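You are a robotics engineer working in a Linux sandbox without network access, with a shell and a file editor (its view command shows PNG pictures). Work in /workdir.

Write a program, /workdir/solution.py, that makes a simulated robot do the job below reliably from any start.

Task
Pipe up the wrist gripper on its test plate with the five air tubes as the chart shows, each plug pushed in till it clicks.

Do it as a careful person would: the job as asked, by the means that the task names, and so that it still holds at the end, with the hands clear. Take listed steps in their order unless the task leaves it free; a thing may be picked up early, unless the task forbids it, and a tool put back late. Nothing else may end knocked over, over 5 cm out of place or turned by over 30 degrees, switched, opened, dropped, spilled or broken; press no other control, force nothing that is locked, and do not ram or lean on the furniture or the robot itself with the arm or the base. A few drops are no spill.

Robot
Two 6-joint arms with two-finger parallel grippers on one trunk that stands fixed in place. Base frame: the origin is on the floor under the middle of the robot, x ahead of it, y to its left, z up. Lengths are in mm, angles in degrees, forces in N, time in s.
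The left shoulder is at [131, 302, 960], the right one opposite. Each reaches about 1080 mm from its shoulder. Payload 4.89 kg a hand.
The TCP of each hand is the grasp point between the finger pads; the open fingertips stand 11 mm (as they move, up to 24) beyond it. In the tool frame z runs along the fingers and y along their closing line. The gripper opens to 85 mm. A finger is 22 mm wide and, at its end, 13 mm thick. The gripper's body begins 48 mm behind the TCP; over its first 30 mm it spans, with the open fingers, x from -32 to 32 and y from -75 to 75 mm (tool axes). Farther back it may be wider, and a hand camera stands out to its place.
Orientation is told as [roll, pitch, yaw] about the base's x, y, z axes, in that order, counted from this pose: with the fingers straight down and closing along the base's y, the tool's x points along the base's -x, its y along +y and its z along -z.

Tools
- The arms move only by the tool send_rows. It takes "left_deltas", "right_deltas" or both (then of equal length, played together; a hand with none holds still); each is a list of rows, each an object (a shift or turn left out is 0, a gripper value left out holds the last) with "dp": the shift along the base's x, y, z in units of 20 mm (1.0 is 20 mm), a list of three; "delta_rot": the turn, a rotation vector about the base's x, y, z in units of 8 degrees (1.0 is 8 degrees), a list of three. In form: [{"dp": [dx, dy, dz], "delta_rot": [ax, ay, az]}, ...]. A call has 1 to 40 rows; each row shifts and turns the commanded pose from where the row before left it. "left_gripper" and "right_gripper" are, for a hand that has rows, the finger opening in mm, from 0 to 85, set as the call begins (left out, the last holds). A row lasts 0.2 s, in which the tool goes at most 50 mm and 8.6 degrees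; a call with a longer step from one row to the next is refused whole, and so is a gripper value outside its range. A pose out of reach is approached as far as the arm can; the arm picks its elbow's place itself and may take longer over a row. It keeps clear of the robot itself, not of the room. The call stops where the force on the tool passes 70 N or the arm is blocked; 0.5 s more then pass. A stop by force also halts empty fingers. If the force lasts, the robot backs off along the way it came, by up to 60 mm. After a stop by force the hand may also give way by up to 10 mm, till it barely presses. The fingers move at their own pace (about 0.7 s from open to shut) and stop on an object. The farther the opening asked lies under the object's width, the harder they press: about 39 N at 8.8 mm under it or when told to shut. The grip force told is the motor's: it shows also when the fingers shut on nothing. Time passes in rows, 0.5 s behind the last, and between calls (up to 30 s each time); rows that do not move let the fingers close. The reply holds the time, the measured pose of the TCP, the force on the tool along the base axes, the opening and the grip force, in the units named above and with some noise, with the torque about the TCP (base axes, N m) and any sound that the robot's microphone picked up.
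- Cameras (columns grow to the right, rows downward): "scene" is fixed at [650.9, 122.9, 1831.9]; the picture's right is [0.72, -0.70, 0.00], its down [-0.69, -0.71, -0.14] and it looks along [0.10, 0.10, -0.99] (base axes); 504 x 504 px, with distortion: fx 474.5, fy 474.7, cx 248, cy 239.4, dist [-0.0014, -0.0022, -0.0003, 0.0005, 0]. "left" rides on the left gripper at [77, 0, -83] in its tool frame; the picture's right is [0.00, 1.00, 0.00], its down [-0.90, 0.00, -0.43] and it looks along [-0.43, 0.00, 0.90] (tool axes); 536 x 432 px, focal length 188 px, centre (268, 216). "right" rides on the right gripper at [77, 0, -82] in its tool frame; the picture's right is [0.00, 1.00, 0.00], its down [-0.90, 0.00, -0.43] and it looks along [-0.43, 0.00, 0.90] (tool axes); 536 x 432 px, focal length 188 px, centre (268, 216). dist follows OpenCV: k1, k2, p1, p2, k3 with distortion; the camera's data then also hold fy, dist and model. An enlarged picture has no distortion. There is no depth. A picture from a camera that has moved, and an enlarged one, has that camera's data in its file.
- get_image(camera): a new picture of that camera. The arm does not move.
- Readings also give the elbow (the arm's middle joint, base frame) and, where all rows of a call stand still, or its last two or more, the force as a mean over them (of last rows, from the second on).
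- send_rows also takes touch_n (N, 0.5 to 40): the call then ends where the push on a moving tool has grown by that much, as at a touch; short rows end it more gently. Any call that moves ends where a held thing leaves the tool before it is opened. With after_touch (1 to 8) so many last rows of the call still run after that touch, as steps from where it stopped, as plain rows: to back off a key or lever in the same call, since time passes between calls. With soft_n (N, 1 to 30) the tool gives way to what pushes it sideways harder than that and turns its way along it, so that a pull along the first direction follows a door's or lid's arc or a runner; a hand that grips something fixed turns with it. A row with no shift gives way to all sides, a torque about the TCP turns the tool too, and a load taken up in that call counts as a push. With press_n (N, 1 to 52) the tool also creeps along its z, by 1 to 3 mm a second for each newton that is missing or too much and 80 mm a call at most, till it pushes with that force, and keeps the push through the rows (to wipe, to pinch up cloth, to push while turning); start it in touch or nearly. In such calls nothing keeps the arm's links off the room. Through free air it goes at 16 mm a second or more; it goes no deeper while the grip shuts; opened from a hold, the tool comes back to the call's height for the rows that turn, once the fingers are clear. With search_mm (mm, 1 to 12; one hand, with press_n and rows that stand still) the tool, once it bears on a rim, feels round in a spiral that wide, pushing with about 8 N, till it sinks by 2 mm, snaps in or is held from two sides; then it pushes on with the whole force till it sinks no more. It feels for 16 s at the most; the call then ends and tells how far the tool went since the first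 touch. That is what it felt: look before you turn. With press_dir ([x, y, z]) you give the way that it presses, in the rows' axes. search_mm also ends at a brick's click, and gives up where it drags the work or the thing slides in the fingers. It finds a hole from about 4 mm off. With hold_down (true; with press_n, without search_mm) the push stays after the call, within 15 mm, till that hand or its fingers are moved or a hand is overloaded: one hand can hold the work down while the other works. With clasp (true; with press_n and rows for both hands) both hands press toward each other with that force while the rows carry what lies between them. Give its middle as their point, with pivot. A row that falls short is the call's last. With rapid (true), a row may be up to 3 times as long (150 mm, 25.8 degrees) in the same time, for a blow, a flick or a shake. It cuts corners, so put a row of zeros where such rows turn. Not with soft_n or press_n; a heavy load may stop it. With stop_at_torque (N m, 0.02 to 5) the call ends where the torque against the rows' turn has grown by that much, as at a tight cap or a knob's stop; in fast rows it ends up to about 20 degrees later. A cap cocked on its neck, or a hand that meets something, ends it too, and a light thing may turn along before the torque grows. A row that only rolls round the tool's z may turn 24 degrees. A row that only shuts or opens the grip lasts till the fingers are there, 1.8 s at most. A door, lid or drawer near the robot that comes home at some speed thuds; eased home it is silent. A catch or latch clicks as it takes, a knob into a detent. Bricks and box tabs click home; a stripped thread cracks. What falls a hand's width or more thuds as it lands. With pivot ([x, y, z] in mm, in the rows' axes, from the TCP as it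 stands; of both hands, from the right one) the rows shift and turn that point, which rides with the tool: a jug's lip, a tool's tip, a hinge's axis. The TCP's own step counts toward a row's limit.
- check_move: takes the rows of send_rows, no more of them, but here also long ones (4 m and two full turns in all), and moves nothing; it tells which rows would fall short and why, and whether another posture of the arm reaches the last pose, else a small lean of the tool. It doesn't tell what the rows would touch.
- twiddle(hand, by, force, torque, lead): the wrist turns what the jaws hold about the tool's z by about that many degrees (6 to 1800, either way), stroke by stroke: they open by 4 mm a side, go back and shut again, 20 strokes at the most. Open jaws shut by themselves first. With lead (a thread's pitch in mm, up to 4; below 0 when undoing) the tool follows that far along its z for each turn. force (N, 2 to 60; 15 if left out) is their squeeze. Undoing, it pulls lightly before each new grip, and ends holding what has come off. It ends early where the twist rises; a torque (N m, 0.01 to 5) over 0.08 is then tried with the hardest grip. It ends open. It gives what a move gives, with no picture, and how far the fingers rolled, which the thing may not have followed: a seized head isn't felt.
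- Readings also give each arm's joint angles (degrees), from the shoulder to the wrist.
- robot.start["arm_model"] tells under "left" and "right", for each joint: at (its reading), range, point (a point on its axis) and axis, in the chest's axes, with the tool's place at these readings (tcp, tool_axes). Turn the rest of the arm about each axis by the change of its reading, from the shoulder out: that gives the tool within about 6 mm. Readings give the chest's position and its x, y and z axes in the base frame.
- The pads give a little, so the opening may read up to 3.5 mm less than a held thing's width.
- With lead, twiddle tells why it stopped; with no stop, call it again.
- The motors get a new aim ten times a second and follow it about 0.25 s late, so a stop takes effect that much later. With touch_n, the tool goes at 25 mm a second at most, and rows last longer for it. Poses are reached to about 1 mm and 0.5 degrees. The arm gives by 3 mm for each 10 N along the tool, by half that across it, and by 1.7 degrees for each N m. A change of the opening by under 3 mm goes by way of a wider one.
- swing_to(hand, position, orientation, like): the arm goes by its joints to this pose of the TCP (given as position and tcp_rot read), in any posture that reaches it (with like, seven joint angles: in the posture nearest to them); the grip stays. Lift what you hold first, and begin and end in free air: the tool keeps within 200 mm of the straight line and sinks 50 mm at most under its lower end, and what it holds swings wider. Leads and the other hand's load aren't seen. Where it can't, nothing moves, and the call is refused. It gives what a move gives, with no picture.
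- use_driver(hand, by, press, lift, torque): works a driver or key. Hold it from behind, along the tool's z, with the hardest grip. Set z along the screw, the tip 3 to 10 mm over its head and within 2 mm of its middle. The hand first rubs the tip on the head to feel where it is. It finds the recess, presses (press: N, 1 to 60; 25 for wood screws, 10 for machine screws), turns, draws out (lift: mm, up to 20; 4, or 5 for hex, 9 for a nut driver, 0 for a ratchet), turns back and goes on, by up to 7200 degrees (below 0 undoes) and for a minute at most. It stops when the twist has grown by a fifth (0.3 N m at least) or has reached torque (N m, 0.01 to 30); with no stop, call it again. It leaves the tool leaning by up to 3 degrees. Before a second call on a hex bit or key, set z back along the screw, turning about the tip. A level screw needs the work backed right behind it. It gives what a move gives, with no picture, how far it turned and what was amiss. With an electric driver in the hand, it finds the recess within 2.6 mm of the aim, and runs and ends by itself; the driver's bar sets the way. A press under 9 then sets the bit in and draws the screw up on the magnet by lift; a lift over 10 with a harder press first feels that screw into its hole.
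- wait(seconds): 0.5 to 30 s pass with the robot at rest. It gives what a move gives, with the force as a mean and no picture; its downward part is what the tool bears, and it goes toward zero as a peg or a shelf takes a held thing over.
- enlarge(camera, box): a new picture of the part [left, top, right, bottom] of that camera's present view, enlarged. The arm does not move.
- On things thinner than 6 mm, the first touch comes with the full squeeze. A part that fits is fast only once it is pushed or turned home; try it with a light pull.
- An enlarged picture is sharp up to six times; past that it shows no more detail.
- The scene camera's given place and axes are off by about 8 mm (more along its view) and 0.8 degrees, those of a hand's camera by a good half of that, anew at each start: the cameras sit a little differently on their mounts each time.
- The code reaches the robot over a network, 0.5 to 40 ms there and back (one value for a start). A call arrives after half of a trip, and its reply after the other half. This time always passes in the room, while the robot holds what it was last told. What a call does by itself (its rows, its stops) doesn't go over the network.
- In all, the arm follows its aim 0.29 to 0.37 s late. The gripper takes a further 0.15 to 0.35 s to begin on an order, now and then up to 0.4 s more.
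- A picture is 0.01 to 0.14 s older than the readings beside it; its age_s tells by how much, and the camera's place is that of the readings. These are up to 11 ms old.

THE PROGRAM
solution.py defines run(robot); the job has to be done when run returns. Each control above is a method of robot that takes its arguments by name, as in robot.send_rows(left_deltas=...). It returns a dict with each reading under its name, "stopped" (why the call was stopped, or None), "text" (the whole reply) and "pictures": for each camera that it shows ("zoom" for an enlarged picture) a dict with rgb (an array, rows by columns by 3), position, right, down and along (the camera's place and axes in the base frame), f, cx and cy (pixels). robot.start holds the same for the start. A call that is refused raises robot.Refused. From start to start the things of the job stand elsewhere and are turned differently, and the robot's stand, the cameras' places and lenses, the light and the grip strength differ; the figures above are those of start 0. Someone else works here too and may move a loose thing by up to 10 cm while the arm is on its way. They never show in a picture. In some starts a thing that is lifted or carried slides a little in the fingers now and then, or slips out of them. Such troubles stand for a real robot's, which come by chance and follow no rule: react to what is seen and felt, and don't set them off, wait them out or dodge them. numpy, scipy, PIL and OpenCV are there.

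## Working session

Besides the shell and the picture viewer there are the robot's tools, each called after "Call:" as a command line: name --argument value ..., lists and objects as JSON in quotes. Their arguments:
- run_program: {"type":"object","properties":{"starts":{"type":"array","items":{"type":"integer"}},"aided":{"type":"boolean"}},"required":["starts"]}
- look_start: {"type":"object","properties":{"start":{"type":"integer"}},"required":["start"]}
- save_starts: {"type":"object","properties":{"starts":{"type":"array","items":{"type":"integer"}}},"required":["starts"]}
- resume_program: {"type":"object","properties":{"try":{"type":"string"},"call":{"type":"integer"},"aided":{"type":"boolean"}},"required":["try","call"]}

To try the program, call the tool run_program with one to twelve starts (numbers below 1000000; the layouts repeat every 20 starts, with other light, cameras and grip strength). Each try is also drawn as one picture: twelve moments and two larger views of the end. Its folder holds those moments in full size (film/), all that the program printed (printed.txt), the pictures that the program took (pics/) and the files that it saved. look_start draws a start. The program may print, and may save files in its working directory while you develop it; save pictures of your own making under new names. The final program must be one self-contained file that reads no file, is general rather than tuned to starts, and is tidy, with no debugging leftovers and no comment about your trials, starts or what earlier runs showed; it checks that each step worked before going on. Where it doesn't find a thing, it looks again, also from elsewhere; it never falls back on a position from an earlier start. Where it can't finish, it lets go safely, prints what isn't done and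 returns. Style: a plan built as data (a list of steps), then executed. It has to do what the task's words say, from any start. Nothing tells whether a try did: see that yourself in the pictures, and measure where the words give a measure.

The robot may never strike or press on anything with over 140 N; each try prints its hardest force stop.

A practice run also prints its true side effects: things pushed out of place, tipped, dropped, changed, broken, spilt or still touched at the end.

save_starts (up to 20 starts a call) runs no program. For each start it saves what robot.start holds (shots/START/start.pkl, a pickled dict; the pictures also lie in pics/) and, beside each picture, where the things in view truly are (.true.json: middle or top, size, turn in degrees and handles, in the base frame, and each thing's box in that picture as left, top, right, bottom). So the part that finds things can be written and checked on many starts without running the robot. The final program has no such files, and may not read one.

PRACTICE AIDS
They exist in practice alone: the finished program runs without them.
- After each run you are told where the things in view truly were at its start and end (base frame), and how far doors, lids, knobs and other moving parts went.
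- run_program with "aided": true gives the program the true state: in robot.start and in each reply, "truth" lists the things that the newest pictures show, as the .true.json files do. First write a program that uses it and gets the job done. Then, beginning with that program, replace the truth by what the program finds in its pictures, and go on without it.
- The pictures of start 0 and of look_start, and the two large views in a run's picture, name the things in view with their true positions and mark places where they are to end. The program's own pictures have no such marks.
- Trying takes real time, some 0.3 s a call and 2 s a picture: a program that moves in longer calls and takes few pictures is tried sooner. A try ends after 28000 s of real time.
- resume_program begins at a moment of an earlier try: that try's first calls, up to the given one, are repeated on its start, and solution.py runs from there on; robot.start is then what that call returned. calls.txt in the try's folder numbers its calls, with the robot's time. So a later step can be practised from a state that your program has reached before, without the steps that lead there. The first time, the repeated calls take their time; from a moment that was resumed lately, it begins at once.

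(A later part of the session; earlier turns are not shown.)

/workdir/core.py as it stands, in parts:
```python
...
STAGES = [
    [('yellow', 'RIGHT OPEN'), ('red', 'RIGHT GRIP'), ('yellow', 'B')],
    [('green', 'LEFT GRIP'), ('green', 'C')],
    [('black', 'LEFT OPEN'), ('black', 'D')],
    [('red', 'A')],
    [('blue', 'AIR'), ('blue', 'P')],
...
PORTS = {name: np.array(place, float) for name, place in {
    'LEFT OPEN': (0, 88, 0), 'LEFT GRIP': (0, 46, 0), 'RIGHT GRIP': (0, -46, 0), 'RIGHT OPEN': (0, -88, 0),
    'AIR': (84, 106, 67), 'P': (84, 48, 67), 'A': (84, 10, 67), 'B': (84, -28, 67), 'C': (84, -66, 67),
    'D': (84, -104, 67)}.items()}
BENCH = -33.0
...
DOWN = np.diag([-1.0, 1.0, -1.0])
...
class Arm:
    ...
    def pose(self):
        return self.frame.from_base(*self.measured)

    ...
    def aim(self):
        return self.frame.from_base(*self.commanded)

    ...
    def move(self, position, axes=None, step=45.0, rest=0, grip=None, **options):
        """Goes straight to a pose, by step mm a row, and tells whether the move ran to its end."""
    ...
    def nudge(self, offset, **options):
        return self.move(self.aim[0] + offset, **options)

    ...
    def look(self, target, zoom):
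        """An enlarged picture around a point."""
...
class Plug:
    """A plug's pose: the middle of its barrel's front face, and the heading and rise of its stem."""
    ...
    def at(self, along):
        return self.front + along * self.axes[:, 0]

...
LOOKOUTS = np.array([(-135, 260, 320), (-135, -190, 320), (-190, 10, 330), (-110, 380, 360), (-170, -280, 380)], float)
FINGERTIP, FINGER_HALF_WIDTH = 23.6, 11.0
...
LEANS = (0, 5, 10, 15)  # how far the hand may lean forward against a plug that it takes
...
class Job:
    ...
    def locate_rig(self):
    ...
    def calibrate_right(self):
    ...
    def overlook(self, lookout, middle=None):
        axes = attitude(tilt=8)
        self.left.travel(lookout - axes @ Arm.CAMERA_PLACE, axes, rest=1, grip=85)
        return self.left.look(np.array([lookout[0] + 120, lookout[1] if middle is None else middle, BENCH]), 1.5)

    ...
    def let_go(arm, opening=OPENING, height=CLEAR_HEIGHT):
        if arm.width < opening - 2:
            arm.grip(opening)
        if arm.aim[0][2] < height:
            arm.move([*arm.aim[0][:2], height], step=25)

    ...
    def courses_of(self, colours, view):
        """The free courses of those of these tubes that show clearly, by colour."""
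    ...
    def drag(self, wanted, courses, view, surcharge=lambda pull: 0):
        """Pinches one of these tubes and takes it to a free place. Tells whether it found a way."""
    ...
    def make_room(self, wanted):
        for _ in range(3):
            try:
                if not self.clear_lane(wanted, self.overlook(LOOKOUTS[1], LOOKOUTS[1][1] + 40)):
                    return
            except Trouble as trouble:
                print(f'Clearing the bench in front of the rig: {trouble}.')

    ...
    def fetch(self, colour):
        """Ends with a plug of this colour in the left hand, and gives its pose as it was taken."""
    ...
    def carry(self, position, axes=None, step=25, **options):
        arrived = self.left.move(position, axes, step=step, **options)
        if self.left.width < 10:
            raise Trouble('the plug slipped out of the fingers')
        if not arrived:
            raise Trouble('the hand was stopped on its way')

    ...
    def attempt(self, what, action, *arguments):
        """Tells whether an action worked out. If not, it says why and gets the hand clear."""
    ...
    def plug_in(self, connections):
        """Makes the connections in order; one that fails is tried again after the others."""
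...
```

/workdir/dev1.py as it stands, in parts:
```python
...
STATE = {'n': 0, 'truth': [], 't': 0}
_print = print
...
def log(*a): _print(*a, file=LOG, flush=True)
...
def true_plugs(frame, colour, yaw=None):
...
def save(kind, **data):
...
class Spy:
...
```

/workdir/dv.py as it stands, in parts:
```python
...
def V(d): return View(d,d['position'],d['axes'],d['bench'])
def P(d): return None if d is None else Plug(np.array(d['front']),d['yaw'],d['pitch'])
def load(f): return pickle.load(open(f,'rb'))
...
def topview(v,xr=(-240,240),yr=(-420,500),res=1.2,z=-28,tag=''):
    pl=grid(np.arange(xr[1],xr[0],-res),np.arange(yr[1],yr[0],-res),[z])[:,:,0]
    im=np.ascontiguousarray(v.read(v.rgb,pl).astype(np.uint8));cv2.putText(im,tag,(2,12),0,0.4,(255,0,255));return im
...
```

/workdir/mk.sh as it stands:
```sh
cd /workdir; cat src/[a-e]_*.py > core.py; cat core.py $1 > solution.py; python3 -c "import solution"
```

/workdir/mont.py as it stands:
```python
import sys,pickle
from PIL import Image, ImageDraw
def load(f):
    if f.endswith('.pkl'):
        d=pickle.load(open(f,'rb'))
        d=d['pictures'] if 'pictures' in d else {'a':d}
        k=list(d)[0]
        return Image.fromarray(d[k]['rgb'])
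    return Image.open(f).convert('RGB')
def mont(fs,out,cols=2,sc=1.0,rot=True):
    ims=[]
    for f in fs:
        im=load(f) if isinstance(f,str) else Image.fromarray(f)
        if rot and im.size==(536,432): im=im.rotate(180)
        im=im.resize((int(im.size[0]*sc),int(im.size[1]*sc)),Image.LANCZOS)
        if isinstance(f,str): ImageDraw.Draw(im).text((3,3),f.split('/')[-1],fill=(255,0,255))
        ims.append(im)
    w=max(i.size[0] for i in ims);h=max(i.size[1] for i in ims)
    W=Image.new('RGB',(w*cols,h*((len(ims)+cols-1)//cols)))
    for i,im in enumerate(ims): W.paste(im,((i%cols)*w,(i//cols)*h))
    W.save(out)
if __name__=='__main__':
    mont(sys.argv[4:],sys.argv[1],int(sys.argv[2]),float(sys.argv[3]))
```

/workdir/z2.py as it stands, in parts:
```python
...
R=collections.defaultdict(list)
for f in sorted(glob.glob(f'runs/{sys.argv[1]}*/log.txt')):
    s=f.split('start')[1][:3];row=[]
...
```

View /workdir/v/a.png

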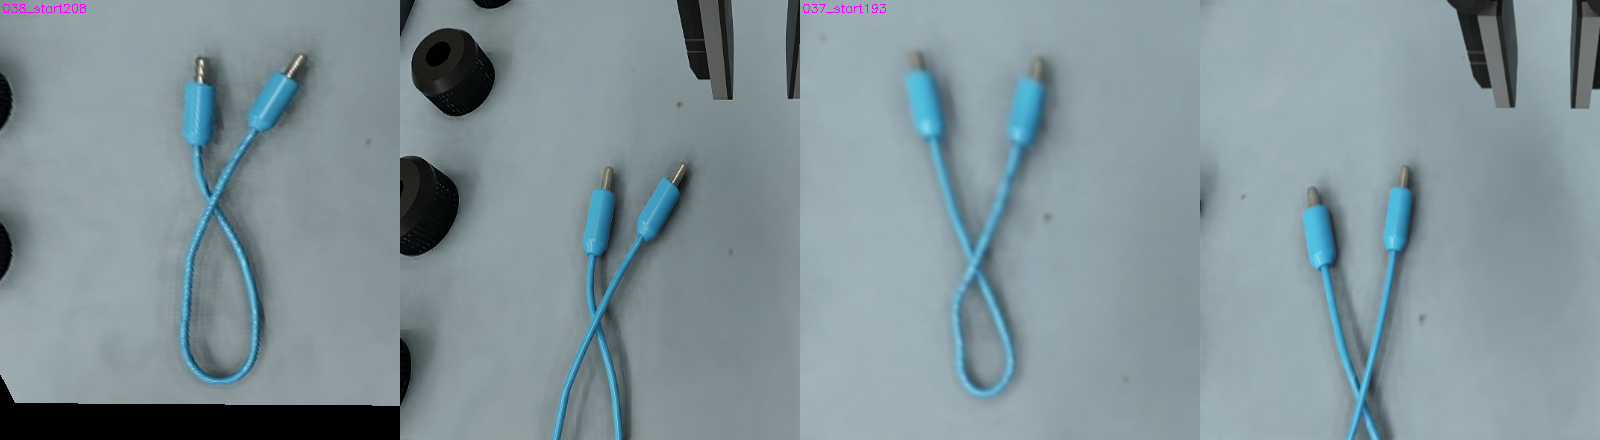

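```bash
cd /workdir && cat devx.py | cut -c1-220; grep -c "lift 205" runs/03[78]*/log.txt | tr '\n' ' ' | sed 's/runs\///g; s/\/log.txt//g'
```

```text
def run(robot):
    job = Job(Spy(robot)); arm = job.left
    job.locate_rig(); job.calibrate_right(); job.make_room('yellow')
    for stage in PLAN[:4]: job.execute(stage)
    job.mouth = PORTS['AIR']; job.leans = LEANS[:1]
    plug = job.fetch('blue')
    position, axes = arm.pose
    held = Plug((axes @ DOWN).T @ (plug.front - position) * (1, 0, 1), 0.0, 0.0)
    rng = np.random.default_rng(int(abs(robot.start['left_position'][0] * 10)))
    def other(tag, target):
        v = arm.look(np.array(target, float), 1.5); tip = arm.pose[0] + arm.pose[1] @ DOWN @ held.front
        ps = [p for p in true_plugs(job.frame, 'blue') if np.linalg.norm(p.at(-8) - (arm.pose[0] + 18 * arm.pose[1][:, 2])) > 14]
        n = save(tag, view=v, colour='blue'); return f'{n} ' + short(ps) + ' '.join(f' p{p.pitch:.0f}' for p in ps)
    position, axes = job.hand_pose(held, PORTS['AIR'] - STAND_OFF * X)
    first = rng.integers(4)
    for trial in range(24):
        s = (trial + first) % 4
        here = arm.pose[0]; before = other('low', here + (0, 40, -20)); yaw0 = bearing(-arm.pose[1][:, 0])
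        x = position[0] - 12
        if s == 0:
            way = [((*here[:2], 110), None, 15), ((x, here[1], 110), axes, 25), ((x, 106, 110), axes, 25), (position + 25 * Z, axes, 15), (position, axes, 5)]
        elif s == 1:
            way = [(here + 25 * Z, None, 15), ((x, 215, here[2] + 25), axes, 25), ((x, 215, 110), axes, 25), ((x, 106, 110), axes, 25), (position + 25 * Z, axes, 15), (position, axes, 5)]
        elif s == 2:
            way = [(here + 45 * Z, None, 15), ((x, here[1], 80), attitude(50), 25), ((x, 200, 90), attitude(50), 25), ((x, 106, 100), axes, 25), (position, axes, 5)]
        else:
            way = [(here + 45 * Z, None, 15), ((x, here[1], 88), axes, 25), ((x, 106, 88), axes, 25), (position, axes, 5)]
        for p, a, step in way: arm.move(p, a, step=step)
        log('TRIAL', s, 'hand (%.0f,%.0f,y%.0f)' % (*here[:2], yaw0), before, '->', other('end', (0, 200, BENCH)), 'w', arm.width)
        if arm.width < 10: break
        goal, yaw = np.r_[rng.uniform((-50, 270), (150, 400)), -6], rng.uniform(-30, 30); a = attitude(yaw)
        arm.move((x - 10, 140, 130), step=25); arm.move((x, 230, 260), step=35)
        arm.move(goal + 60 * heading(yaw) + 38 * heading(yaw + 90) + 266 * Z, a, step=35, rest=2)
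        arm.move(goal + 60 * heading(yaw) + 38 * heading(yaw + 90) + 170 * Z, a, step=20)
        arm.move(goal + 38 * heading(yaw + 90) + 90 * Z, a, step=20)
        arm.move(goal + 15 * Z, a, step=15)
        arm.move(goal + 3 * Z, a, step=5, rest=1)
    _print('done', len(job.clicked))
037_start183:0 037_start186:0 037_start187:0 037_start188:1 037_start189:0 037_start190:0 037_start191:0 037_start193:1 037_start194:0 037_start196:0 037_start197:0 037_start198:0 038_start200:0 038_start201:0 038_start202:0 038_start203:0 038_start204:0 038_start205:0 038_start206:0 038_start207:0 038_start208:1 038_start209:0 038_start210:0 038_start211:0 
```

```bash
cd /workdir && cat > devy.py <<'EOF'

def run(robot):
    global MAXT, MAXBAD, TUGS
    MAXT, MAXBAD, TUGS = 1900, 30, 0
    job = Job(Spy(robot)); arm = job.left
    job.locate_rig(); job.calibrate_right(); job.make_room('yellow')
    for stage in STAGES[:4]: job.plug_in(stage)
    job.mouth = PORTS['AIR']; job.leans = LEANS[:2]
    rng = np.random.default_rng(int(abs(robot.start['left_position'][0] * 10)))
    inner = job.inner_first
    def other(tag, target, zoom=1.5):
        v = arm.look(np.array(target, float), zoom)
        ps = [p for p in true_plugs(job.frame, 'blue') if np.linalg.norm(p.at(-8) - (arm.pose[0] + 18 * arm.pose[1][:, 2])) > 14]
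        n = save(tag, view=v, colour='blue', free=ps); return ps, f'{n} ' + ' '.join(f'({p.at(-8)[0]:.0f},{p.at(-8)[1]:.0f},{p.at(-8)[2]:.0f},y{p.yaw:.0f},p{p.pitch:.0f})' for p in ps)
    def trial(k):
        hoist, swap = rng.random() < 0.55, rng.random() < 0.25
        if hoist:
            view = job.overlook(LOOKOUTS[0]); courses = job.courses_of(['blue'], view); job.pinched = []
            hoist = bool(courses) and job.drag('red', courses, view, lambda pull: 1000 * (pull.lift < 100))
        job.inner_first = lambda *a: inner(*a)[::-1 if swap else 1]
        plug = job.fetch('blue'); n0 = STATE['n']
        flipped = [round(p.yaw) for p in true_plugs(job.frame, 'blue')]
        position, axes = arm.pose
        held = Plug((axes @ DOWN).T @ (plug.front - position) * (1, 0, 1), 0.0, -np.degrees(np.arcsin((axes @ DOWN)[2, 0])))
        job.carry(arm.aim[0] + 45 * Z, step=15)
        job.carry((40, 330, 260), DOWN, step=20, rest=2)
        ps, text = other('hang', (40, 330, 60))
        arm.nudge(0 * Z, rest=10)
        ps2, text2 = other('hang', (40, 330, 60))
        side = 1 if not ps2 or ps2[0].at(-8)[1] > 330 else -1
        for place in ((40, 330, 170), (-20, 330, 90), (-20, 330 - 40 * side, 20)): job.carry(place, DOWN, step=20, rest=2)
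        end = ''
        if side > 0 and rng.random() < 0.5:
            _bring(job, held, 'AIR'); end = other('end', (0, 200, BENCH))[1]
            for place in ((40, 140, 130), (40, 230, 260), (40, 330, 260), (40, 330, 170), (-20, 330, 90), (-20, 290, 20)): job.carry(place, DOWN, step=25, rest=1)
        arm.move((-20, 330 - 40 * side, BENCH + FINGERTIP + 3), step=5, touch_n=5); job.let_go(arm)
        log('TRIAL', k, 'n', n0, 'hoist' * hoist, 'swap' * swap, flipped, 'hang', text, '|', text2, 'end', end)
    _bring = Job.bring
    k = 0
    try:
        while STATE['t'] < 1650:
            k += 1; job.attempt('trial', trial, k)
    except Abort: pass
    _print('done', len(job.clicked), k)
EOF
cat dev1.py devy.py > devyy.py; sh mk.sh devyy.py; rm -f log.txt
```

```text
(no output)
```

Call:
run_program --starts '[212,213,214,215,216,217,218,219]' --aided true

```text
start 212: the program ran to its end; ended at 1701 s after 980 calls; force stops 0; side effects: none; picture: runs/039_start212/film.png
truly, at the start (base frame, mm): blue air tube middle [929.0, 464.0, 743.0]; blue tube plug middle [1019.0, 468.0, 747.0], turned -100.0 degrees; blue tube plug middle [1013.0, 430.0, 747.0], turned -100.0 degrees; red air tube middle [675.0, 528.0, 743.0]; red tube plug middle [787.0, 471.0, 747.0], turned -126.0 degrees; red tube plug middle [765.0, 440.0, 747.0], turned -126.0 degrees; yellow air tube middle [778.0, 408.0, 743.0]; yellow tube plug middle [904.0, 425.0, 747.0], turned -96.0 degrees; yellow tube plug middle [900.0, 387.0, 747.0], turned -96.0 degrees; green air tube middle [649.0, -15.0, 743.0]; green tube plug middle [754.0, 63.0, 747.0], turned -62.0 degrees; green tube plug middle [772.0, 29.0, 747.0], turned -62.0 degrees; black air tube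 middle [831.0, -23.0, 743.0]; black tube plug middle [967.0, -43.0, 747.0], turned -121.0 degrees; black tube plug middle [947.0, -76.0, 747.0], turned -121.0 degrees; star knob middle [745.0, -380.0, 887.0], turned -90.0 degrees
truly, at the end (base frame, mm): blue air tube middle [886.0, 429.0, 749.0]; blue tube plug middle [836.0, 530.0, 747.0], turned -157.0 degrees; blue tube plug middle [975.0, 357.0, 747.0], turned 38.0 degrees; red air tube middle [754.0, 209.0, 777.0]; red tube plug middle [892.0, 190.0, 840.0], turned -90.0 degrees; red tube plug middle [808.0, 134.0, 773.0], turned -90.0 degrees; yellow air tube middle [752.0, 162.0, 775.0]; yellow tube plug middle [892.0, 152.0, 840.0], turned -90.0 degrees; yellow tube plug middle [808.0, 92.0, 773.0], turned -90.0 degrees; green air tube middle [745.0, 131.0, 776.0]; green tube plug middle [808.0, 226.0, 773.0], turned -90.0 degrees; green tube plug middle [892.0, 114.0, 840.0], turned -90.0 degrees; black air tube middle [741.0, 136.0, 776.0]; black tube plug middle [808.0, 268.0, 773.0], turned -90.0 degrees; black tube plug middle [892.0, 76.0, 840.0], turned -90.0 degrees; knurled collet nut middle [832.0, 704.0, 753.0], turned 180.0 degrees
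[644s n41] Taking the blue tube: the fingers met something on the way down.
[972s n70] Taking the blue tube: the tube is no longer there.
[1491s n113] Taking the blue tube: the hand does not get at the plug.
done 8 14

start 213: the program ran to its end; ended at 1653 s after 960 calls; force stops 0; side effects: none; picture: runs/039_start213/film.png
truly, at the start (base frame, mm): blue air tube middle [705.0, 525.0, 745.0]; blue tube plug middle [788.0, 558.0, 747.0], turned -80.0 degrees; blue tube plug middle [798.0, 519.0, 747.0], turned -83.0 degrees; red air tube middle [796.0, 512.0, 743.0]; red tube plug middle [916.0, 476.0, 747.0], turned -116.0 degrees; red tube plug middle [900.0, 441.0, 747.0], turned -116.0 degrees; yellow air tube middle [635.0, 281.0, 742.0]; yellow tube plug middle [757.0, 313.0, 747.0], turned -84.0 degrees; yellow tube plug middle [761.0, 275.0, 747.0], turned -84.0 degrees; green air tube middle [872.0, -36.0, 743.0]; green tube plug middle [999.0, -9.0, 747.0], turned -90.0 degrees; green tube plug middle [1002.0, -47.0, 747.0], turned -86.0 degrees; black air tube middle [803.0, -46.0, 744.0]; black tube plug middle [936.0, -73.0, 747.0], turned -109.0 degrees; black tube plug middle [923.0, -108.0, 747.0], turned -104.0 degrees; white element middle [725.0, -265.0, 776.0], turned -90.0 degrees
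truly, at the end (base frame, mm): blue air tube middle [731.0, 523.0, 753.0]; blue tube plug middle [806.0, 468.0, 748.0], turned 70.0 degrees; blue tube plug middle [820.0, 531.0, 747.0], turned 72.0 degrees; red air tube middle [757.0, 217.0, 778.0]; red tube plug middle [892.0, 190.0, 840.0], turned -90.0 degrees; red tube plug middle [808.0, 134.0, 773.0], turned -91.0 degrees; yellow air tube middle [757.0, 176.0, 774.0]; yellow tube plug middle [892.0, 152.0, 840.0], turned -90.0 degrees; yellow tube plug middle [808.0, 92.0, 773.0], turned -91.0 degrees; green air tube middle [744.0, 130.0, 776.0]; green tube plug middle [808.0, 226.0, 773.0], turned -90.0 degrees; green tube plug middle [892.0, 114.0, 840.0], turned -90.0 degrees; black air tube middle [739.0, 143.0, 775.0]; black tube plug middle [808.0, 268.0, 773.0], turned -90.0 degrees; black tube plug middle [892.0, 76.0, 840.0], turned -90.0 degrees; knurled collet nut middle [832.0, 704.0, 753.0], turned 180.0 degrees
[798s n61] Taking the blue tube: the hand does not get at the plug.
[1160s n94] Taking the blue tube: the hand does not get at the plug.
[1170s n96] Taking the blue tube: the hand does not get at the plug.
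[1560s n127] Taking the blue tube: the fingers met something on the way down.
done 8 9

start 214: the program ran to its end; ended at 1673 s after 969 calls; force stops 0; side effects: none; picture: runs/039_start214/film.png
truly, at the start (base frame, mm): blue air tube middle [915.0, 459.0, 743.0]; blue tube plug middle [983.0, 457.0, 747.0], turned -72.0 degrees; blue tube plug middle [994.0, 420.0, 747.0], turned -72.0 degrees; red air tube middle [739.0, 465.0, 743.0]; red tube plug middle [864.0, 478.0, 747.0], turned -93.0 degrees; red tube plug middle [862.0, 440.0, 747.0], turned -93.0 degrees; yellow air tube middle [721.0, 381.0, 743.0]; yellow tube plug middle [845.0, 404.0, 747.0], turned -88.0 degrees; yellow tube plug middle [846.0, 366.0, 747.0], turned -88.0 degrees; green air tube middle [637.0, 37.0, 742.0]; green tube plug middle [766.0, 56.0, 747.0], turned -90.0 degrees; green tube plug middle [766.0, 19.0, 747.0], turned -90.0 degrees; black air tube middle [756.0, -83.0, 743.0]; black tube plug middle [892.0, -78.0, 747.0], turned -96.0 degrees; black tube plug middle [888.0, -116.0, 747.0], turned -96.0 degrees; white element middle [725.0, -265.0, 776.0], turned -90.0 degrees
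truly, at the end (base frame, mm): blue air tube middle [776.0, 535.0, 760.0]; blue tube plug middle [819.0, 632.0, 747.0], turned -41.0 degrees; blue tube plug middle [791.0, 449.0, 747.0], turned -123.0 degrees; red air tube middle [754.0, 207.0, 778.0]; red tube plug middle [892.0, 190.0, 840.0], turned -90.0 degrees; red tube plug middle [808.0, 134.0, 773.0], turned -90.0 degrees; yellow air tube middle [755.0, 167.0, 775.0]; yellow tube plug middle [892.0, 152.0, 840.0], turned -90.0 degrees; yellow tube plug middle [808.0, 92.0, 773.0], turned -90.0 degrees; green air tube middle [744.0, 130.0, 776.0]; green tube plug middle [808.0, 226.0, 773.0], turned -90.0 degrees; green tube plug middle [892.0, 114.0, 840.0], turned -90.0 degrees; black air tube middle [739.0, 143.0, 776.0]; black tube plug middle [808.0, 268.0, 773.0], turned -90.0 degrees; black tube plug middle [892.0, 76.0, 840.0], turned -90.0 degrees; knurled collet nut middle [832.0, 704.0, 753.0], turned 180.0 degrees
solution.py:602: RuntimeWarning: invalid value encountered in scalar divide
  matches = [(np.abs(miss) < 0.6 * reach).sum() / edge[-1] for miss, edge in zip(misses(change), edges)]
[1078s n91] trial: no blue plug could be taken.
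[1121s n101] Taking the blue tube: the fingers shut to 0.0 mm.
done 8 16

start 215: the program crashed; ended at 613 s after 363 calls; force stops 0; side effects: none; picture: runs/039_start215/film.png
truly, at the start (base frame, mm): blue air tube middle [844.0, 547.0, 743.0]; blue tube plug middle [935.0, 545.0, 747.0], turned -103.0 degrees; blue tube plug middle [927.0, 508.0, 747.0], turned -103.0 degrees; red air tube middle [891.0, 489.0, 743.0]; red tube plug middle [1000.0, 425.0, 747.0], turned -129.0 degrees; red tube plug middle [976.0, 396.0, 747.0], turned -130.0 degrees; yellow air tube middle [690.0, 424.0, 743.0]; yellow tube plug middle [809.0, 382.0, 747.0], turned -118.0 degrees; yellow tube plug middle [790.0, 348.0, 747.0], turned -118.0 degrees; green air tube middle [740.0, -31.0, 743.0]; green tube plug middle [864.0, -2.0, 747.0], turned -94.0 degrees; green tube plug middle [873.0, -39.0, 747.0], turned -83.0 degrees; black air tube middle [682.0, -50.0, 744.0]; black tube plug middle [820.0, -88.0, 747.0], turned -114.0 degrees; black tube plug middle [784.0, -129.0, 747.0], turned -110.0 degrees; white element middle [725.0, -265.0, 776.0], turned -90.0 degrees
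truly, at the end (base frame, mm): blue air tube middle [683.0, 620.0, 747.0]; blue tube plug middle [730.0, 594.0, 747.0], turned 70.0 degrees; blue tube plug middle [696.0, 513.0, 748.0], turned -5.0 degrees; red air tube middle [645.0, 167.0, 701.0]; red tube plug middle [808.0, 134.0, 773.0], turned 90.0 degrees; red tube plug middle [602.0, 166.0, 523.0], turned -160.0 degrees; yellow air tube middle [755.0, 168.0, 775.0]; yellow tube plug middle [892.0, 152.0, 840.0], turned -90.0 degrees; yellow tube plug middle [808.0, 92.0, 773.0], turned -90.0 degrees; green air tube middle [744.0, 130.0, 776.0]; green tube plug middle [808.0, 226.0, 773.0], turned -90.0 degrees; green tube plug middle [892.0, 114.0, 840.0], turned -90.0 degrees; black air tube middle [738.0, 144.0, 776.0]; black tube plug middle [808.0, 268.0, 773.0], turned -90.0 degrees; black tube plug middle [892.0, 76.0, 840.0], turned -90.0 degrees; star knob middle [745.0, -380.0, 887.0], turned -90.0 degrees
[257s n19] Taking the yellow tube: the fingers met something on the way down.
[284s n24] Taking the yellow tube: the fingers met something on the way down.
[312s n29] Taking the yellow tube: the fingers met something on the way down.
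[342s n34] Taking the yellow tube: the fingers shut to 0.2 mm.
[613s n59] red A no red plug could be taken
Traceback (most recent call last):
  File "solution.py", line 1641, in _
    try: old(s, colour, port)
         ~~~^^^^^^^^^^^^^^^^^
  File "solution.py", line 1489, in connect
    plug = self.fetch(colour)
  File "solution.py", line 1324, in fetch
    raise Trouble(f'no {colour} plug could be taken')
<run_path>.Trouble: no red plug could be taken

During handling of the above exception, another exception occurred:

Traceback (most recent call last):
  File "solution.py", line 1789, in run
    for stage in STAGES[:4]: job.plug_in(stage)
                             ~~~~~~~~~~~^^^^^^^
  File "solution.py", line 1545, in plug_in
    if colour not in failed and not self.attempt(what, self.connect, colour, port):
                                    ~~~~~~~~~~~~^^^^^^^^^^^^^^^^^^^^^^^^^^^^^^^^^^
  File "solution.py", line 1626, in <lambda>
    old = getattr(cls, name); setattr(cls, name, lambda *a, **k: f(old, *a, **k))
                                                                 ~^^^^^^^^^^^^^^
  File "solution.py", line 1765, in _
    return old(s, what, traced, *a)
  File "solution.py", line 1532, in attempt
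    action(*arguments)
    ~~~~~~^^^^^^^^^^^^
  File "solution.py", line 1761, in traced
    try: return action(*a)
                ~~~~~~^^^^
  File "solution.py", line 1626, in <lambda>
    old = getattr(cls, name); setattr(cls, name, lambda *a, **k: f(old, *a, **k))
                                                                 ~^^^^^^^^^^^^^^
  File "solution.py", line 1643, in _
    if 'could be taken' in str(e) and GIVEUP: print(colour, port, e); raise Abort
                                                                      ^^^^^^^^^^^
<run_path>.Abort

start 216: the program ran to its end; ended at 1741 s after 1061 calls; force stops 0; side effects: none; picture: runs/039_start216/film.png
truly, at the start (base frame, mm): blue air tube middle [894.0, 384.0, 743.0]; blue tube plug middle [963.0, 446.0, 747.0], turned -59.0 degrees; blue tube plug middle [979.0, 411.0, 747.0], turned -59.0 degrees; red air tube middle [707.0, 497.0, 743.0]; red tube plug middle [829.0, 468.0, 747.0], turned -112.0 degrees; red tube plug middle [815.0, 433.0, 747.0], turned -112.0 degrees; yellow air tube middle [786.0, 358.0, 743.0]; yellow tube plug middle [898.0, 421.0, 747.0], turned -70.0 degrees; yellow tube plug middle [908.0, 378.0, 747.0], turned -69.0 degrees; green air tube middle [793.0, 4.0, 744.0]; green tube plug middle [924.0, 8.0, 747.0], turned -94.0 degrees; green tube plug middle [920.0, -17.0, 747.0], turned -91.0 degrees; black air tube middle [819.0, -59.0, 744.0]; black tube plug middle [949.0, -100.0, 747.0], turned -112.0 degrees; black tube plug middle [930.0, -134.0, 747.0], turned -119.0 degrees; star knob middle [745.0, -380.0, 887.0], turned -90.0 degrees
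truly, at the end (base frame, mm): blue air tube middle [727.0, 487.0, 749.0]; blue tube plug middle [811.0, 472.0, 747.0], turned -111.0 degrees; blue tube plug middle [803.0, 443.0, 747.0], turned -94.0 degrees; red air tube middle [755.0, 209.0, 777.0]; red tube plug middle [892.0, 190.0, 840.0], turned -90.0 degrees; red tube plug middle [808.0, 134.0, 773.0], turned -90.0 degrees; yellow air tube middle [756.0, 169.0, 775.0]; yellow tube plug middle [892.0, 152.0, 840.0], turned -90.0 degrees; yellow tube plug middle [808.0, 92.0, 773.0], turned -90.0 degrees; green air tube middle [741.0, 154.0, 773.0]; green tube plug middle [808.0, 226.0, 773.0], turned -90.0 degrees; green tube plug middle [892.0, 114.0, 840.0], turned -90.0 degrees; black air tube middle [752.0, 131.0, 788.0]; black tube plug middle [808.0, 268.0, 773.0], turned -90.0 degrees; black tube plug middle [892.0, 76.0, 840.0], turned -90.0 degrees; knurled collet nut middle [832.0, 704.0, 753.0], turned 180.0 degrees
[152s n8] Taking the red tube: the fingers met something on the way down.
[1266s n96] Taking the blue tube: the hand does not get at the plug.
[1448s n111] trial: the fingers shut to 0.2 mm.
done 8 15

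start 217: the program ran to its end; ended at 1671 s after 956 calls; force stops 0; side effects: none; picture: runs/039_start217/film.png
truly, at the start (base frame, mm): blue air tube middle [790.0, 505.0, 743.0]; blue tube plug middle [862.0, 551.0, 747.0], turned -59.0 degrees; blue tube plug middle [882.0, 519.0, 747.0], turned -59.0 degrees; red air tube middle [677.0, 478.0, 743.0]; red tube plug middle [802.0, 460.0, 747.0], turned -107.0 degrees; red tube plug middle [790.0, 424.0, 747.0], turned -107.0 degrees; yellow air tube middle [809.0, 394.0, 743.0]; yellow tube plug middle [927.0, 439.0, 747.0], turned -82.0 degrees; yellow tube plug middle [933.0, 401.0, 747.0], turned -82.0 degrees; green air tube middle [846.0, 5.0, 746.0]; green tube plug middle [970.0, -34.0, 747.0], turned -118.0 degrees; green tube plug middle [952.0, -67.0, 747.0], turned -118.0 degrees; black air tube middle [723.0, -52.0, 743.0]; black tube plug middle [851.0, -96.0, 747.0], turned -117.0 degrees; black tube plug middle [834.0, -130.0, 747.0], turned -117.0 degrees; white element middle [725.0, -265.0, 776.0], turned -90.0 degrees
truly, at the end (base frame, mm): blue air tube middle [736.0, 526.0, 748.0]; blue tube plug middle [826.0, 562.0, 748.0], turned -86.0 degrees; blue tube plug middle [812.0, 469.0, 748.0], turned -92.0 degrees; red air tube middle [754.0, 208.0, 777.0]; red tube plug middle [892.0, 190.0, 840.0], turned -90.0 degrees; red tube plug middle [808.0, 134.0, 773.0], turned -90.0 degrees; yellow air tube middle [752.0, 164.0, 776.0]; yellow tube plug middle [892.0, 152.0, 840.0], turned -90.0 degrees; yellow tube plug middle [808.0, 92.0, 773.0], turned -90.0 degrees; green air tube middle [742.0, 132.0, 777.0]; green tube plug middle [808.0, 226.0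, 773.0], turned -90.0 degrees; green tube plug middle [892.0, 114.0, 840.0], turned -90.0 degrees; black air tube middle [739.0, 143.0, 775.0]; black tube plug middle [808.0, 268.0, 773.0], turned -90.0 degrees; black tube plug middle [892.0, 76.0, 840.0], turned -90.0 degrees; knurled collet nut middle [832.0, 704.0, 753.0], turned 180.0 degrees
done 8 14

start 218: the program ran to its end; ended at 1721 s after 1002 calls; force stops 0; side effects: none; picture: runs/039_start218/film.png
truly, at the start (base frame, mm): blue air tube middle [814.0, 567.0, 743.0]; blue tube plug middle [905.0, 560.0, 747.0], turned -106.0 degrees; blue tube plug middle [894.0, 524.0, 747.0], turned -106.0 degrees; red air tube middle [879.0, 511.0, 743.0]; red tube plug middle [989.0, 454.0, 747.0], turned -123.0 degrees; red tube plug middle [968.0, 422.0, 747.0], turned -123.0 degrees; yellow air tube middle [773.0, 414.0, 743.0]; yellow tube plug middle [895.0, 445.0, 747.0], turned -84.0 degrees; yellow tube plug middle [898.0, 407.0, 747.0], turned -84.0 degrees; green air tube middle [860.0, -7.0, 743.0]; green tube plug middle [989.0, 12.0, 747.0], turned -90.0 degrees; green tube plug middle [989.0, -26.0, 747.0], turned -90.0 degrees; black air tube middle [836.0, -109.0, 743.0]; black tube plug middle [971.0, -96.0, 747.0], turned -93.0 degrees; black tube plug middle [970.0, -134.0, 747.0], turned -93.0 degrees; white element middle [725.0, -265.0, 776.0], turned -90.0 degrees
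truly, at the end (base frame, mm): blue air tube middle [718.0, 495.0, 745.0]; blue tube plug middle [733.0, 597.0, 749.0], turned 178.0 degrees; blue tube plug middle [804.0, 468.0, 747.0], turned 85.0 degrees; red air tube middle [755.0, 213.0, 777.0]; red tube plug middle [892.0, 190.0, 840.0], turned -90.0 degrees; red tube plug middle [808.0, 134.0, 773.0], turned -90.0 degrees; yellow air tube middle [755.0, 167.0, 775.0]; yellow tube plug middle [892.0, 152.0, 840.0], turned -90.0 degrees; yellow tube plug middle [808.0, 92.0, 773.0], turned -90.0 degrees; green air tube middle [744.0, 132.0, 776.0]; green tube plug middle [808.0, 226.0, 773.0], turned -90.0 degrees; green tube plug middle [892.0, 114.0, 840.0], turned -90.0 degrees; black air tube middle [739.0, 143.0, 775.0]; black tube plug middle [808.0, 268.0, 773.0], turned -90.0 degrees; black tube plug middle [892.0, 76.0, 840.0], turned -90.0 degrees; knurled collet nut middle [832.0, 704.0, 753.0], turned 180.0 degrees
[649s n46] trial: the plug slipped out of the fingers.
[1632s n126] Taking the blue tube: the fingers met something on the way down.
done 8 15

start 219: the program ran to its end; ended at 1685 s after 955 calls; force stops 0; side effects: none; picture: runs/039_start219/film.png
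truly, at the start (base frame, mm): blue air tube middle [731.0, 569.0, 743.0]; blue tube plug middle [813.0, 531.0, 747.0], turned -127.0 degrees; blue tube plug middle [790.0, 500.0, 747.0], turned -127.0 degrees; red air tube middle [871.0, 476.0, 743.0]; red tube plug middle [998.0, 494.0, 747.0], turned -100.0 degrees; red tube plug middle [992.0, 456.0, 747.0], turned -100.0 degrees; yellow air tube middle [817.0, 346.0, 743.0]; yellow tube plug middle [917.0, 416.0, 747.0], turned -54.0 degrees; yellow tube plug middle [939.0, 385.0, 747.0], turned -54.0 degrees; green air tube middle [680.0, 57.0, 743.0]; green tube plug middle [797.0, -2.0, 747.0], turned -125.0 degrees; green tube plug middle [775.0, -33.0, 747.0], turned -125.0 degrees; black air tube middle [723.0, -57.0, 743.0]; black tube plug middle [846.0, -114.0, 747.0], turned -123.0 degrees; black tube plug middle [826.0, -146.0, 747.0], turned -123.0 degrees
truly, at the end (base frame, mm): blue air tube middle [738.0, 595.0, 748.0]; blue tube plug middle [803.0, 552.0, 747.0], turned 88.0 degrees; blue tube plug middle [771.0, 528.0, 748.0], turned 8.0 degrees; red air tube middle [748.0, 198.0, 777.0]; red tube plug middle [892.0, 190.0, 840.0], turned -90.0 degrees; red tube plug middle [808.0, 134.0, 773.0], turned -90.0 degrees; yellow air tube middle [764.0, 177.0, 775.0]; yellow tube plug middle [892.0, 152.0, 840.0], turned -90.0 degrees; yellow tube plug middle [808.0, 92.0, 773.0], turned -90.0 degrees; green air tube middle [742.0, 131.0, 779.0]; green tube plug middle [808.0, 226.0, 773.0], turned -90.0 degrees; green tube plug middle [892.0, 114.0, 840.0], turned -90.0 degrees; black air tube middle [739.0, 144.0, 775.0]; black tube plug middle [808.0, 268.0, 773.0], turned -90.0 degrees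; black tube plug middle [892.0, 76.0, 840.0], turned -90.0 degrees; knurled collet nut middle [756.0, 704.0, 753.0], turned 180.0 degrees
[217s n13] Taking the yellow tube: the hand does not get at the plug.
[543s n39] trial: the tube is no longer there.
[564s n41] trial: the fingers met something on the way down.
[1474s n112] Taking the blue tube: the fingers met something on the way down.
done 8 15
```

```bash
cd /workdir && grep TRIAL runs/039*/log.txt | sed 's/runs.039_start//; s/.log.txt:TRIAL//; s/ hang [0-9]* / /; s/  */ /g; s/ end $//' | cut -c1-150
```

```text
212 1 n 35 [-2, -18] (-64,318,-11,y161,p-84) | 37 (64,373,-0,y144,p-59)
212 2 n 46 hoist swap [-37, 22] (-29,316,-11,y-147,p-77) | 48 (-30,316,-11,y-147,p-77)
212 3 n 55 hoist [0, 52] (-31,316,56,y-172,p-84) | 57 (-24,324,46,y-176,p-82)
212 4 n 59 swap [-45, 5] (-11,334,41,y123,p-76) | 61 (-21,331,41,y125,p-78)
212 5 n 63 [-8, 101] (-18,317,43,y-177,p-77) | 65 (-24,324,42,y-179,p-79)
212 6 n 72 hoist [-25, 11] (-1,368,44,y127,p-69) | 74 (-28,355,43,y135,p-75) end 75 (-12,199,-24,y126,p-17)
212 7 n 77 swap [-4, -3] (-19,326,43,y127,p-72) | 79 (-17,326,43,y127,p-72)
212 8 n 81 [175, 166] (-31,320,33,y3,p-71) | 83 (-32,315,33,y4,p-70)
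212 9 n 87 hoist [-33, -116] (-34,322,46,y-3,p-78) | 89 (-25,325,42,y-6,p-79)
212 10 n 91 [-172, 74] (-42,311,48,y-23,p-79) | 93 (-20,318,43,y-22,p-80)
212 11 n 95 swap [-173, 51] (-36,337,49,y-13,p-81) | 97 (-21,321,46,y-8,p-80)
212 12 n 104 hoist [-61, -134] (-14,309,46,y-20,p-78) | 106 (-5,320,44,y-20,p-74)
212 13 n 118 hoist [-147, 162] (-53,317,56,y16,p-87) | 120 (-6,346,49,y6,p-71)
212 14 n 127 hoist [-90, 145] (-37,346,58,y38,p-75) | 129 (-14,343,54,y36,p-71) end 130 (-35,189,-24,y46,p-18)
213 1 n 66 [155, -178] (-25,328,-11,y-41,p-85) | 68 (-17,342,-11,y-46,p-79)
213 2 n 70 [170, 176] (-27,343,-11,y-36,p-80) | 72 (-27,342,-11,y-36,p-79) end 73 (-15,232,-26,y-115,p0)
213 3 n 75 [169, 180] (-28,343,-11,y-34,p-80) | 77 (-28,342,-11,y-34,p-79)
213 4 n 101 hoist [76, 71] (-12,350,-9,y107,p-79) | 103 (-16,345,-11,y110,p-79) end 104 (3,217,-26,y61,p0)
213 5 n 106 [9, -4] (-18,349,-11,y120,p-80) | 108 (-18,348,-11,y120,p-79) end 109 (0,227,-26,y63,p0)
213 6 n 111 swap [8, -7] (-29,323,-11,y-174,p-79) | 113 (-20,318,-11,y-172,p-75)
213 7 n 117 hoist swap [-144, 166] (-37,330,-5,y-79,p-76) | 119 (-26,322,-11,y-73,p-78)
213 8 n 121 [17, 42] (-37,330,1,y-19,p-75) | 123 (-38,329,2,y-20,p-74)
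213 9 n 132 hoist [130, 119] (-26,344,-4,y-80,p-81) | 134 (-20,357,-4,y-81,p-80) end 135 (40,210,-26,y-156,p0)
214 1 n 29 swap [18, 18] (3,362,-6,y148,p-60) | 31 (-13,351,-8,y152,p-56) end 32 (-54,79,-26,y-67,p0)
214 2 n 34 [-1, -7] (-1,368,-8,y126,p-66) | 36 (-4,362,-9,y127,p-64) end 37 (-36,301,-20,y131,p-30)
214 3 n 44 hoist swap [113, 44] (-25,358,-4,y158,p-61) | 46 (-22,360,-3,y159,p-60) end 47 (3,153,-26,y167,p0)
214 4 n 51 hoist [64, 63] (-13,229,4,y69,p-49) | 53 (-34,289,-10,y64,p-50)
214 5 n 57 hoist [-151, -147] (-2,300,10,y151,p-65) | 59 (5,290,11,y148,p-63)
214 6 n 61 [134, 171] (24,247,13,y77,p-55) | 63 (-8,292,-2,y67,p-55)
214 7 n 65 [-173, -173] (39,266,8,y71,p-64) | 67 (15,277,2,y63,p-60)
214 9 n 103 [178, 42] (4,287,72,y-39,p-66) | 105 (3,292,70,y-42,p-66)
214 10 n 107 [-3, 177] (-2,367,52,y-29,p-46) | 109 (-7,362,50,y-31,p-48)
214 11 n 113 hoist [-20, 140] (-30,359,56,y-12,p-55) | 115 (-10,366,54,y-10,p-51)
214 12 n 119 hoist swap [147, 84] (-8,316,47,y-74,p-71) | 121 (9,320,48,y-74,p-66)
214 13 n 123 [179, 149] (-14,284,66,y-54,p-54) | 125 (-23,299,60,y-72,p-55)
214 14 n 132 hoist [148, -145] (-28,303,60,y-98,p-57) | 134 (-15,310,56,y-101,p-54)
214 15 n 138 hoist [-1, -94] (-21,395,55,y17,p-70) | 140 (-3,373,47,y18,p-73)
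214 16 n 142 [33, -46] (-14,379,52,y34,p-73) | 144 (-4,374,50,y35,p-73)
216 1 n 44 hoist [148, 168] (-29,348,-5,y-56,p-84) | 46 (-18,343,-10,y-53,p-85)
216 2 n 48 [174, 173] (-10,348,-11,y-41,p-83) | 50 (-10,348,-11,y-41,p-83)
216 3 n 52 swap [-180, 177] (6,326,-11,y13,p-73) | 54 (-17,302,-11,y14,p-75)
216 4 n 58 hoist [-149, -165] (-22,365,-9,y-41,p-80) | 60 (-22,342,-11,y-40,p-81)
216 5 n 62 [179, 167] (-33,354,-11,y-34,p-85) | 64 (-21,337,-11,y-36,p-80)
216 6 n 66 [179, 165] (-40,369,-5,y-35,p-82) | 68 (-22,344,-11,y-32,p-81) end 69 (23,237,-26,y-137,p0)
216 7 n 71 swap [178, 169] (-33,330,-11,y-3,p-80) | 73 (-17,316,-11,y-1,p-75)
216 8 n 80 hoist swap [-153, -126] (-79,330,5,y-9,p-84) | 82 (-29,309,-5,y-1,p-79)
216 9 n 84 [-173, -178] (-33,328,-5,y-35,p-78) | 86 (-37,325,-4,y-37,p-78)
216 10 n 90 hoist [164, 86] (-14,326,-6,y-37,p-73) | 92 (-11,343,-4,y-42,p-72)
216 11 n 101 hoist [-125, -135] (-20,345,-1,y-34,p-77) | 103 (-34,303,1,y-32,p-76)
216 12 n 107 hoist swap [148, 86] (-22,323,84,y-14,p-75) | 109 (-23,322,78,y-12,p-75)
216 14 n 118 hoist [55, 105] (-18,326,46,y-54,p-73) | 120 (-23,332,40,y-45,p-75) end 121 (-30,43,-25,y-91,p-7)
216 15 n 128 hoist [32, 98] (-32,321,47,y-37,p-79) | 130 (-20,336,45,y-38,p-83) end 131 (-98,187,-21,y-121,p-28)
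217 1 n 32 hoist [-1, -5] (80,338,2,y127,p-67) | 34 (61,312,-11,y125,p-70)
217 2 n 36 [-18, 2] (-30,368,-11,y144,p-84) | 38 (-30,368,-11,y144,p-84)
217 3 n 40 [27, -2] (-28,371,-11,y146,p-85) | 42 (-28,370,-11,y146,p-84)
217 4 n 44 [41, -5] (-30,356,-11,y154,p-81) | 46 (-21,358,-11,y150,p-83) end 47 (-6,262,-25,y83,p-5)
217 5 n 49 [21, -8] (-21,362,-11,y157,p-84) | 51 (-21,362,-11,y157,p-84)
217 6 n 53 [35, -2] (-27,371,-11,y155,p-85) | 55 (-24,366,-11,y155,p-84)
217 7 n 57 [38, -9] (-27,362,-10,y157,p-83) | 59 (-31,357,-11,y158,p-82)
217 8 n 66 hoist swap [59, 58] (-50,314,0,y179,p-72) | 68 (-39,322,-4,y177,p-72)
217 9 n 75 hoist [63, 50] (-7,382,-3,y136,p-81) | 77 (-19,360,-7,y142,p-82) end 78 (14,245,-25,y59,p-7)
217 10 n 82 hoist [2, 25] (-32,374,4,y137,p-84) | 84 (-28,369,2,y137,p-83)
217 11 n 91 hoist [39, 23] (5,380,6,y126,p-77) | 93 (-9,374,3,y131,p-80) end 94 (16,224,-24,y58,p-16)
217 12 n 101 hoist [46, 9] (-14,373,4,y140,p-80) | 103 (-8,361,2,y142,p-78)
217 13 n 110 hoist swap [58, 40] (-33,314,13,y178,p-70) | 112 (-30,318,12,y177,p-70)
217 14 n 119 hoist [98, 72] (-33,397,25,y142,p-82) | 121 (-28,375,18,y146,p-82)
218 2 n 48 [-90, -87] (-28,345,-11,y160,p-82) | 50 (-28,345,-11,y160,p-82)
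218 3 n 52 swap [19, -10] (-33,315,-11,y-148,p-80) | 54 (-33,315,-11,y-148,p-80)
218 4 n 61 hoist [53, 19] (-17,325,-11,y158,p-74) | 63 (-34,341,-11,y156,p-79)
218 5 n 70 hoist swap [84, 73] (-35,299,-11,y-151,p-80) | 72 (-35,299,-11,y-151,p-79)
218 6 n 79 hoist [24, 43] (-37,298,-11,y154,p-72) | 81 (-21,338,-12,y142,p-66) end 82 (1,220,-26,y31,p0)
218 7 n 84 swap [-27, 0] (-23,304,-11,y-145,p-76) | 86 (-16,292,-11,y-152,p-73)
218 8 n 93 hoist swap [60, 46] (-42,290,-10,y-152,p-82) | 95 (-11,303,-11,y-144,p-74)
218 9 n 97 [4, 1] (1,365,-11,y145,p-61) | 99 (-27,342,-12,y155,p-65) end 100 (-5,225,-26,y33,p0)
218 10 n 102 [-24, -5] (-57,327,-11,y172,p-77) | 104 (-26,345,-12,y164,p-66)
218 11 n 106 [-21, -5] (-81,308,2,y172,p-83) | 108 (-53,336,-6,y166,p-75) end 109 (-9,235,-26,y37,p0)
218 12 n 111 swap [-20, -7] (-12,303,-11,y-150,p-71) | 113 (-15,303,-11,y-151,p-72)
218 13 n 115 [3, 15] (-34,300,-11,y162,p-72) | 117 (-15,345,-12,y157,p-64) end 118 (-7,230,-26,y35,p0)
218 14 n 122 hoist [-99, -26] (-15,305,79,y178,p-71) | 124 (-12,311,69,y179,p-70)
218 15 n 131 [-162, 170] (-43,348,55,y-14,p-72) | 133 (-31,339,48,y-12,p-76) end 134 (-55,208,-25,y-56,p-6)
219 3 n 43 [-55, -4] (-29,353,-8,y149,p-85) | 45 (-17,341,-11,y150,p-85)
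219 4 n 47 [6, -4] (-42,349,-11,y162,p-86) | 49 (-14,344,-11,y157,p-83) end 50 (-9,246,-26,y67,p0)
219 5 n 54 hoist swap [-15, 20] (-19,336,-11,y-152,p-76) | 56 (-5,308,-11,y-148,p-73)
219 6 n 63 hoist [-129, -102] (-11,336,6,y-79,p-79) | 65 (-11,345,3,y-81,p-77) end 66 (17,222,-26,y-116,p0)
219 7 n 73 hoist swap [-168, -156] (-11,298,3,y34,p-70) | 75 (-37,325,-1,y26,p-76)
219 8 n 79 hoist [-123, -159] (-20,374,4,y-40,p-76) | 81 (-19,361,-0,y-35,p-77)
219 9 n 83 [-177, 151] (-41,365,3,y-19,p-79) | 85 (-41,360,2,y-18,p-79) end 86 (4,237,-26,y-134,p0)
219 10 n 88 [179, 159] (-64,354,4,y-3,p-79) | 90 (-53,355,1,y-5,p-80)
219 11 n 92 [168, 164] (-68,351,7,y-2,p-79) | 94 (-53,352,2,y-4,p-81)
219 12 n 96 swap [173, 162] (-34,326,4,y12,p-77) | 98 (-41,342,4,y11,p-79) end 99 (40,186,-25,y169,p-5)
219 13 n 106 hoist [-123, -134] (-19,336,-2,y-4,p-79) | 108 (-21,323,-1,y-4,p-79)
219 14 n 117 hoist [58, 37] (-16,352,-12,y-19,p-70) | 119 (-16,352,-12,y-19,p-70) end 120 (3,237,-26,y-139,p0)
219 15 n 127 hoist [-97, -171] (15,312,235,y100,p-35) | 129 (15,312,235,y100,p-35)
```

```bash
cd /workdir && cat > q2.py <<'EOF'
from dv import *
import re
ims=[]
for f in sorted(glob.glob(f'runs/{sys.argv[1]}*/log.txt')):
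    bad=False
    for l in open(f):
        if not l.startswith('TRIAL'): continue
        n=int(l.split()[3]); z=int(re.findall(r'\(-?\d+,-?\d+,(-?\d+),',l)[1])
        if 'hoist' in l and not bad or (z>35 and not bad):
            d=load(glob.glob(f[:-7]+f'{n-1:03d}_*.pkl')[0]); c=load(glob.glob(f[:-7]+f'{n:03d}_*.pkl')[0])
            v=V(d['view']); m=np.mean([P(p).at(-50) for p in d['truth']['blue'][:0]+d['ests'][:2]],0)
            im=topview(v,yr=(m[1]-110,m[1]+110),xr=(m[0]-110,m[0]+110),res=1.4,tag=f'{f[14:17]}/{l.split()[1]} z{z}'+' S'*('swap' in l))
            q=P(c['est']).front; cv2.circle(im,(int((m[1]+110-q[1])/1.4),int((m[0]+110-q[0])/1.4)),3,(255,0,0),-1); ims.append(im)
        bad=bad or z>35
mont(ims,'v/a.png',10,1,rot=False)
EOF
python3 q2.py 039
```

```text
(no output)
```

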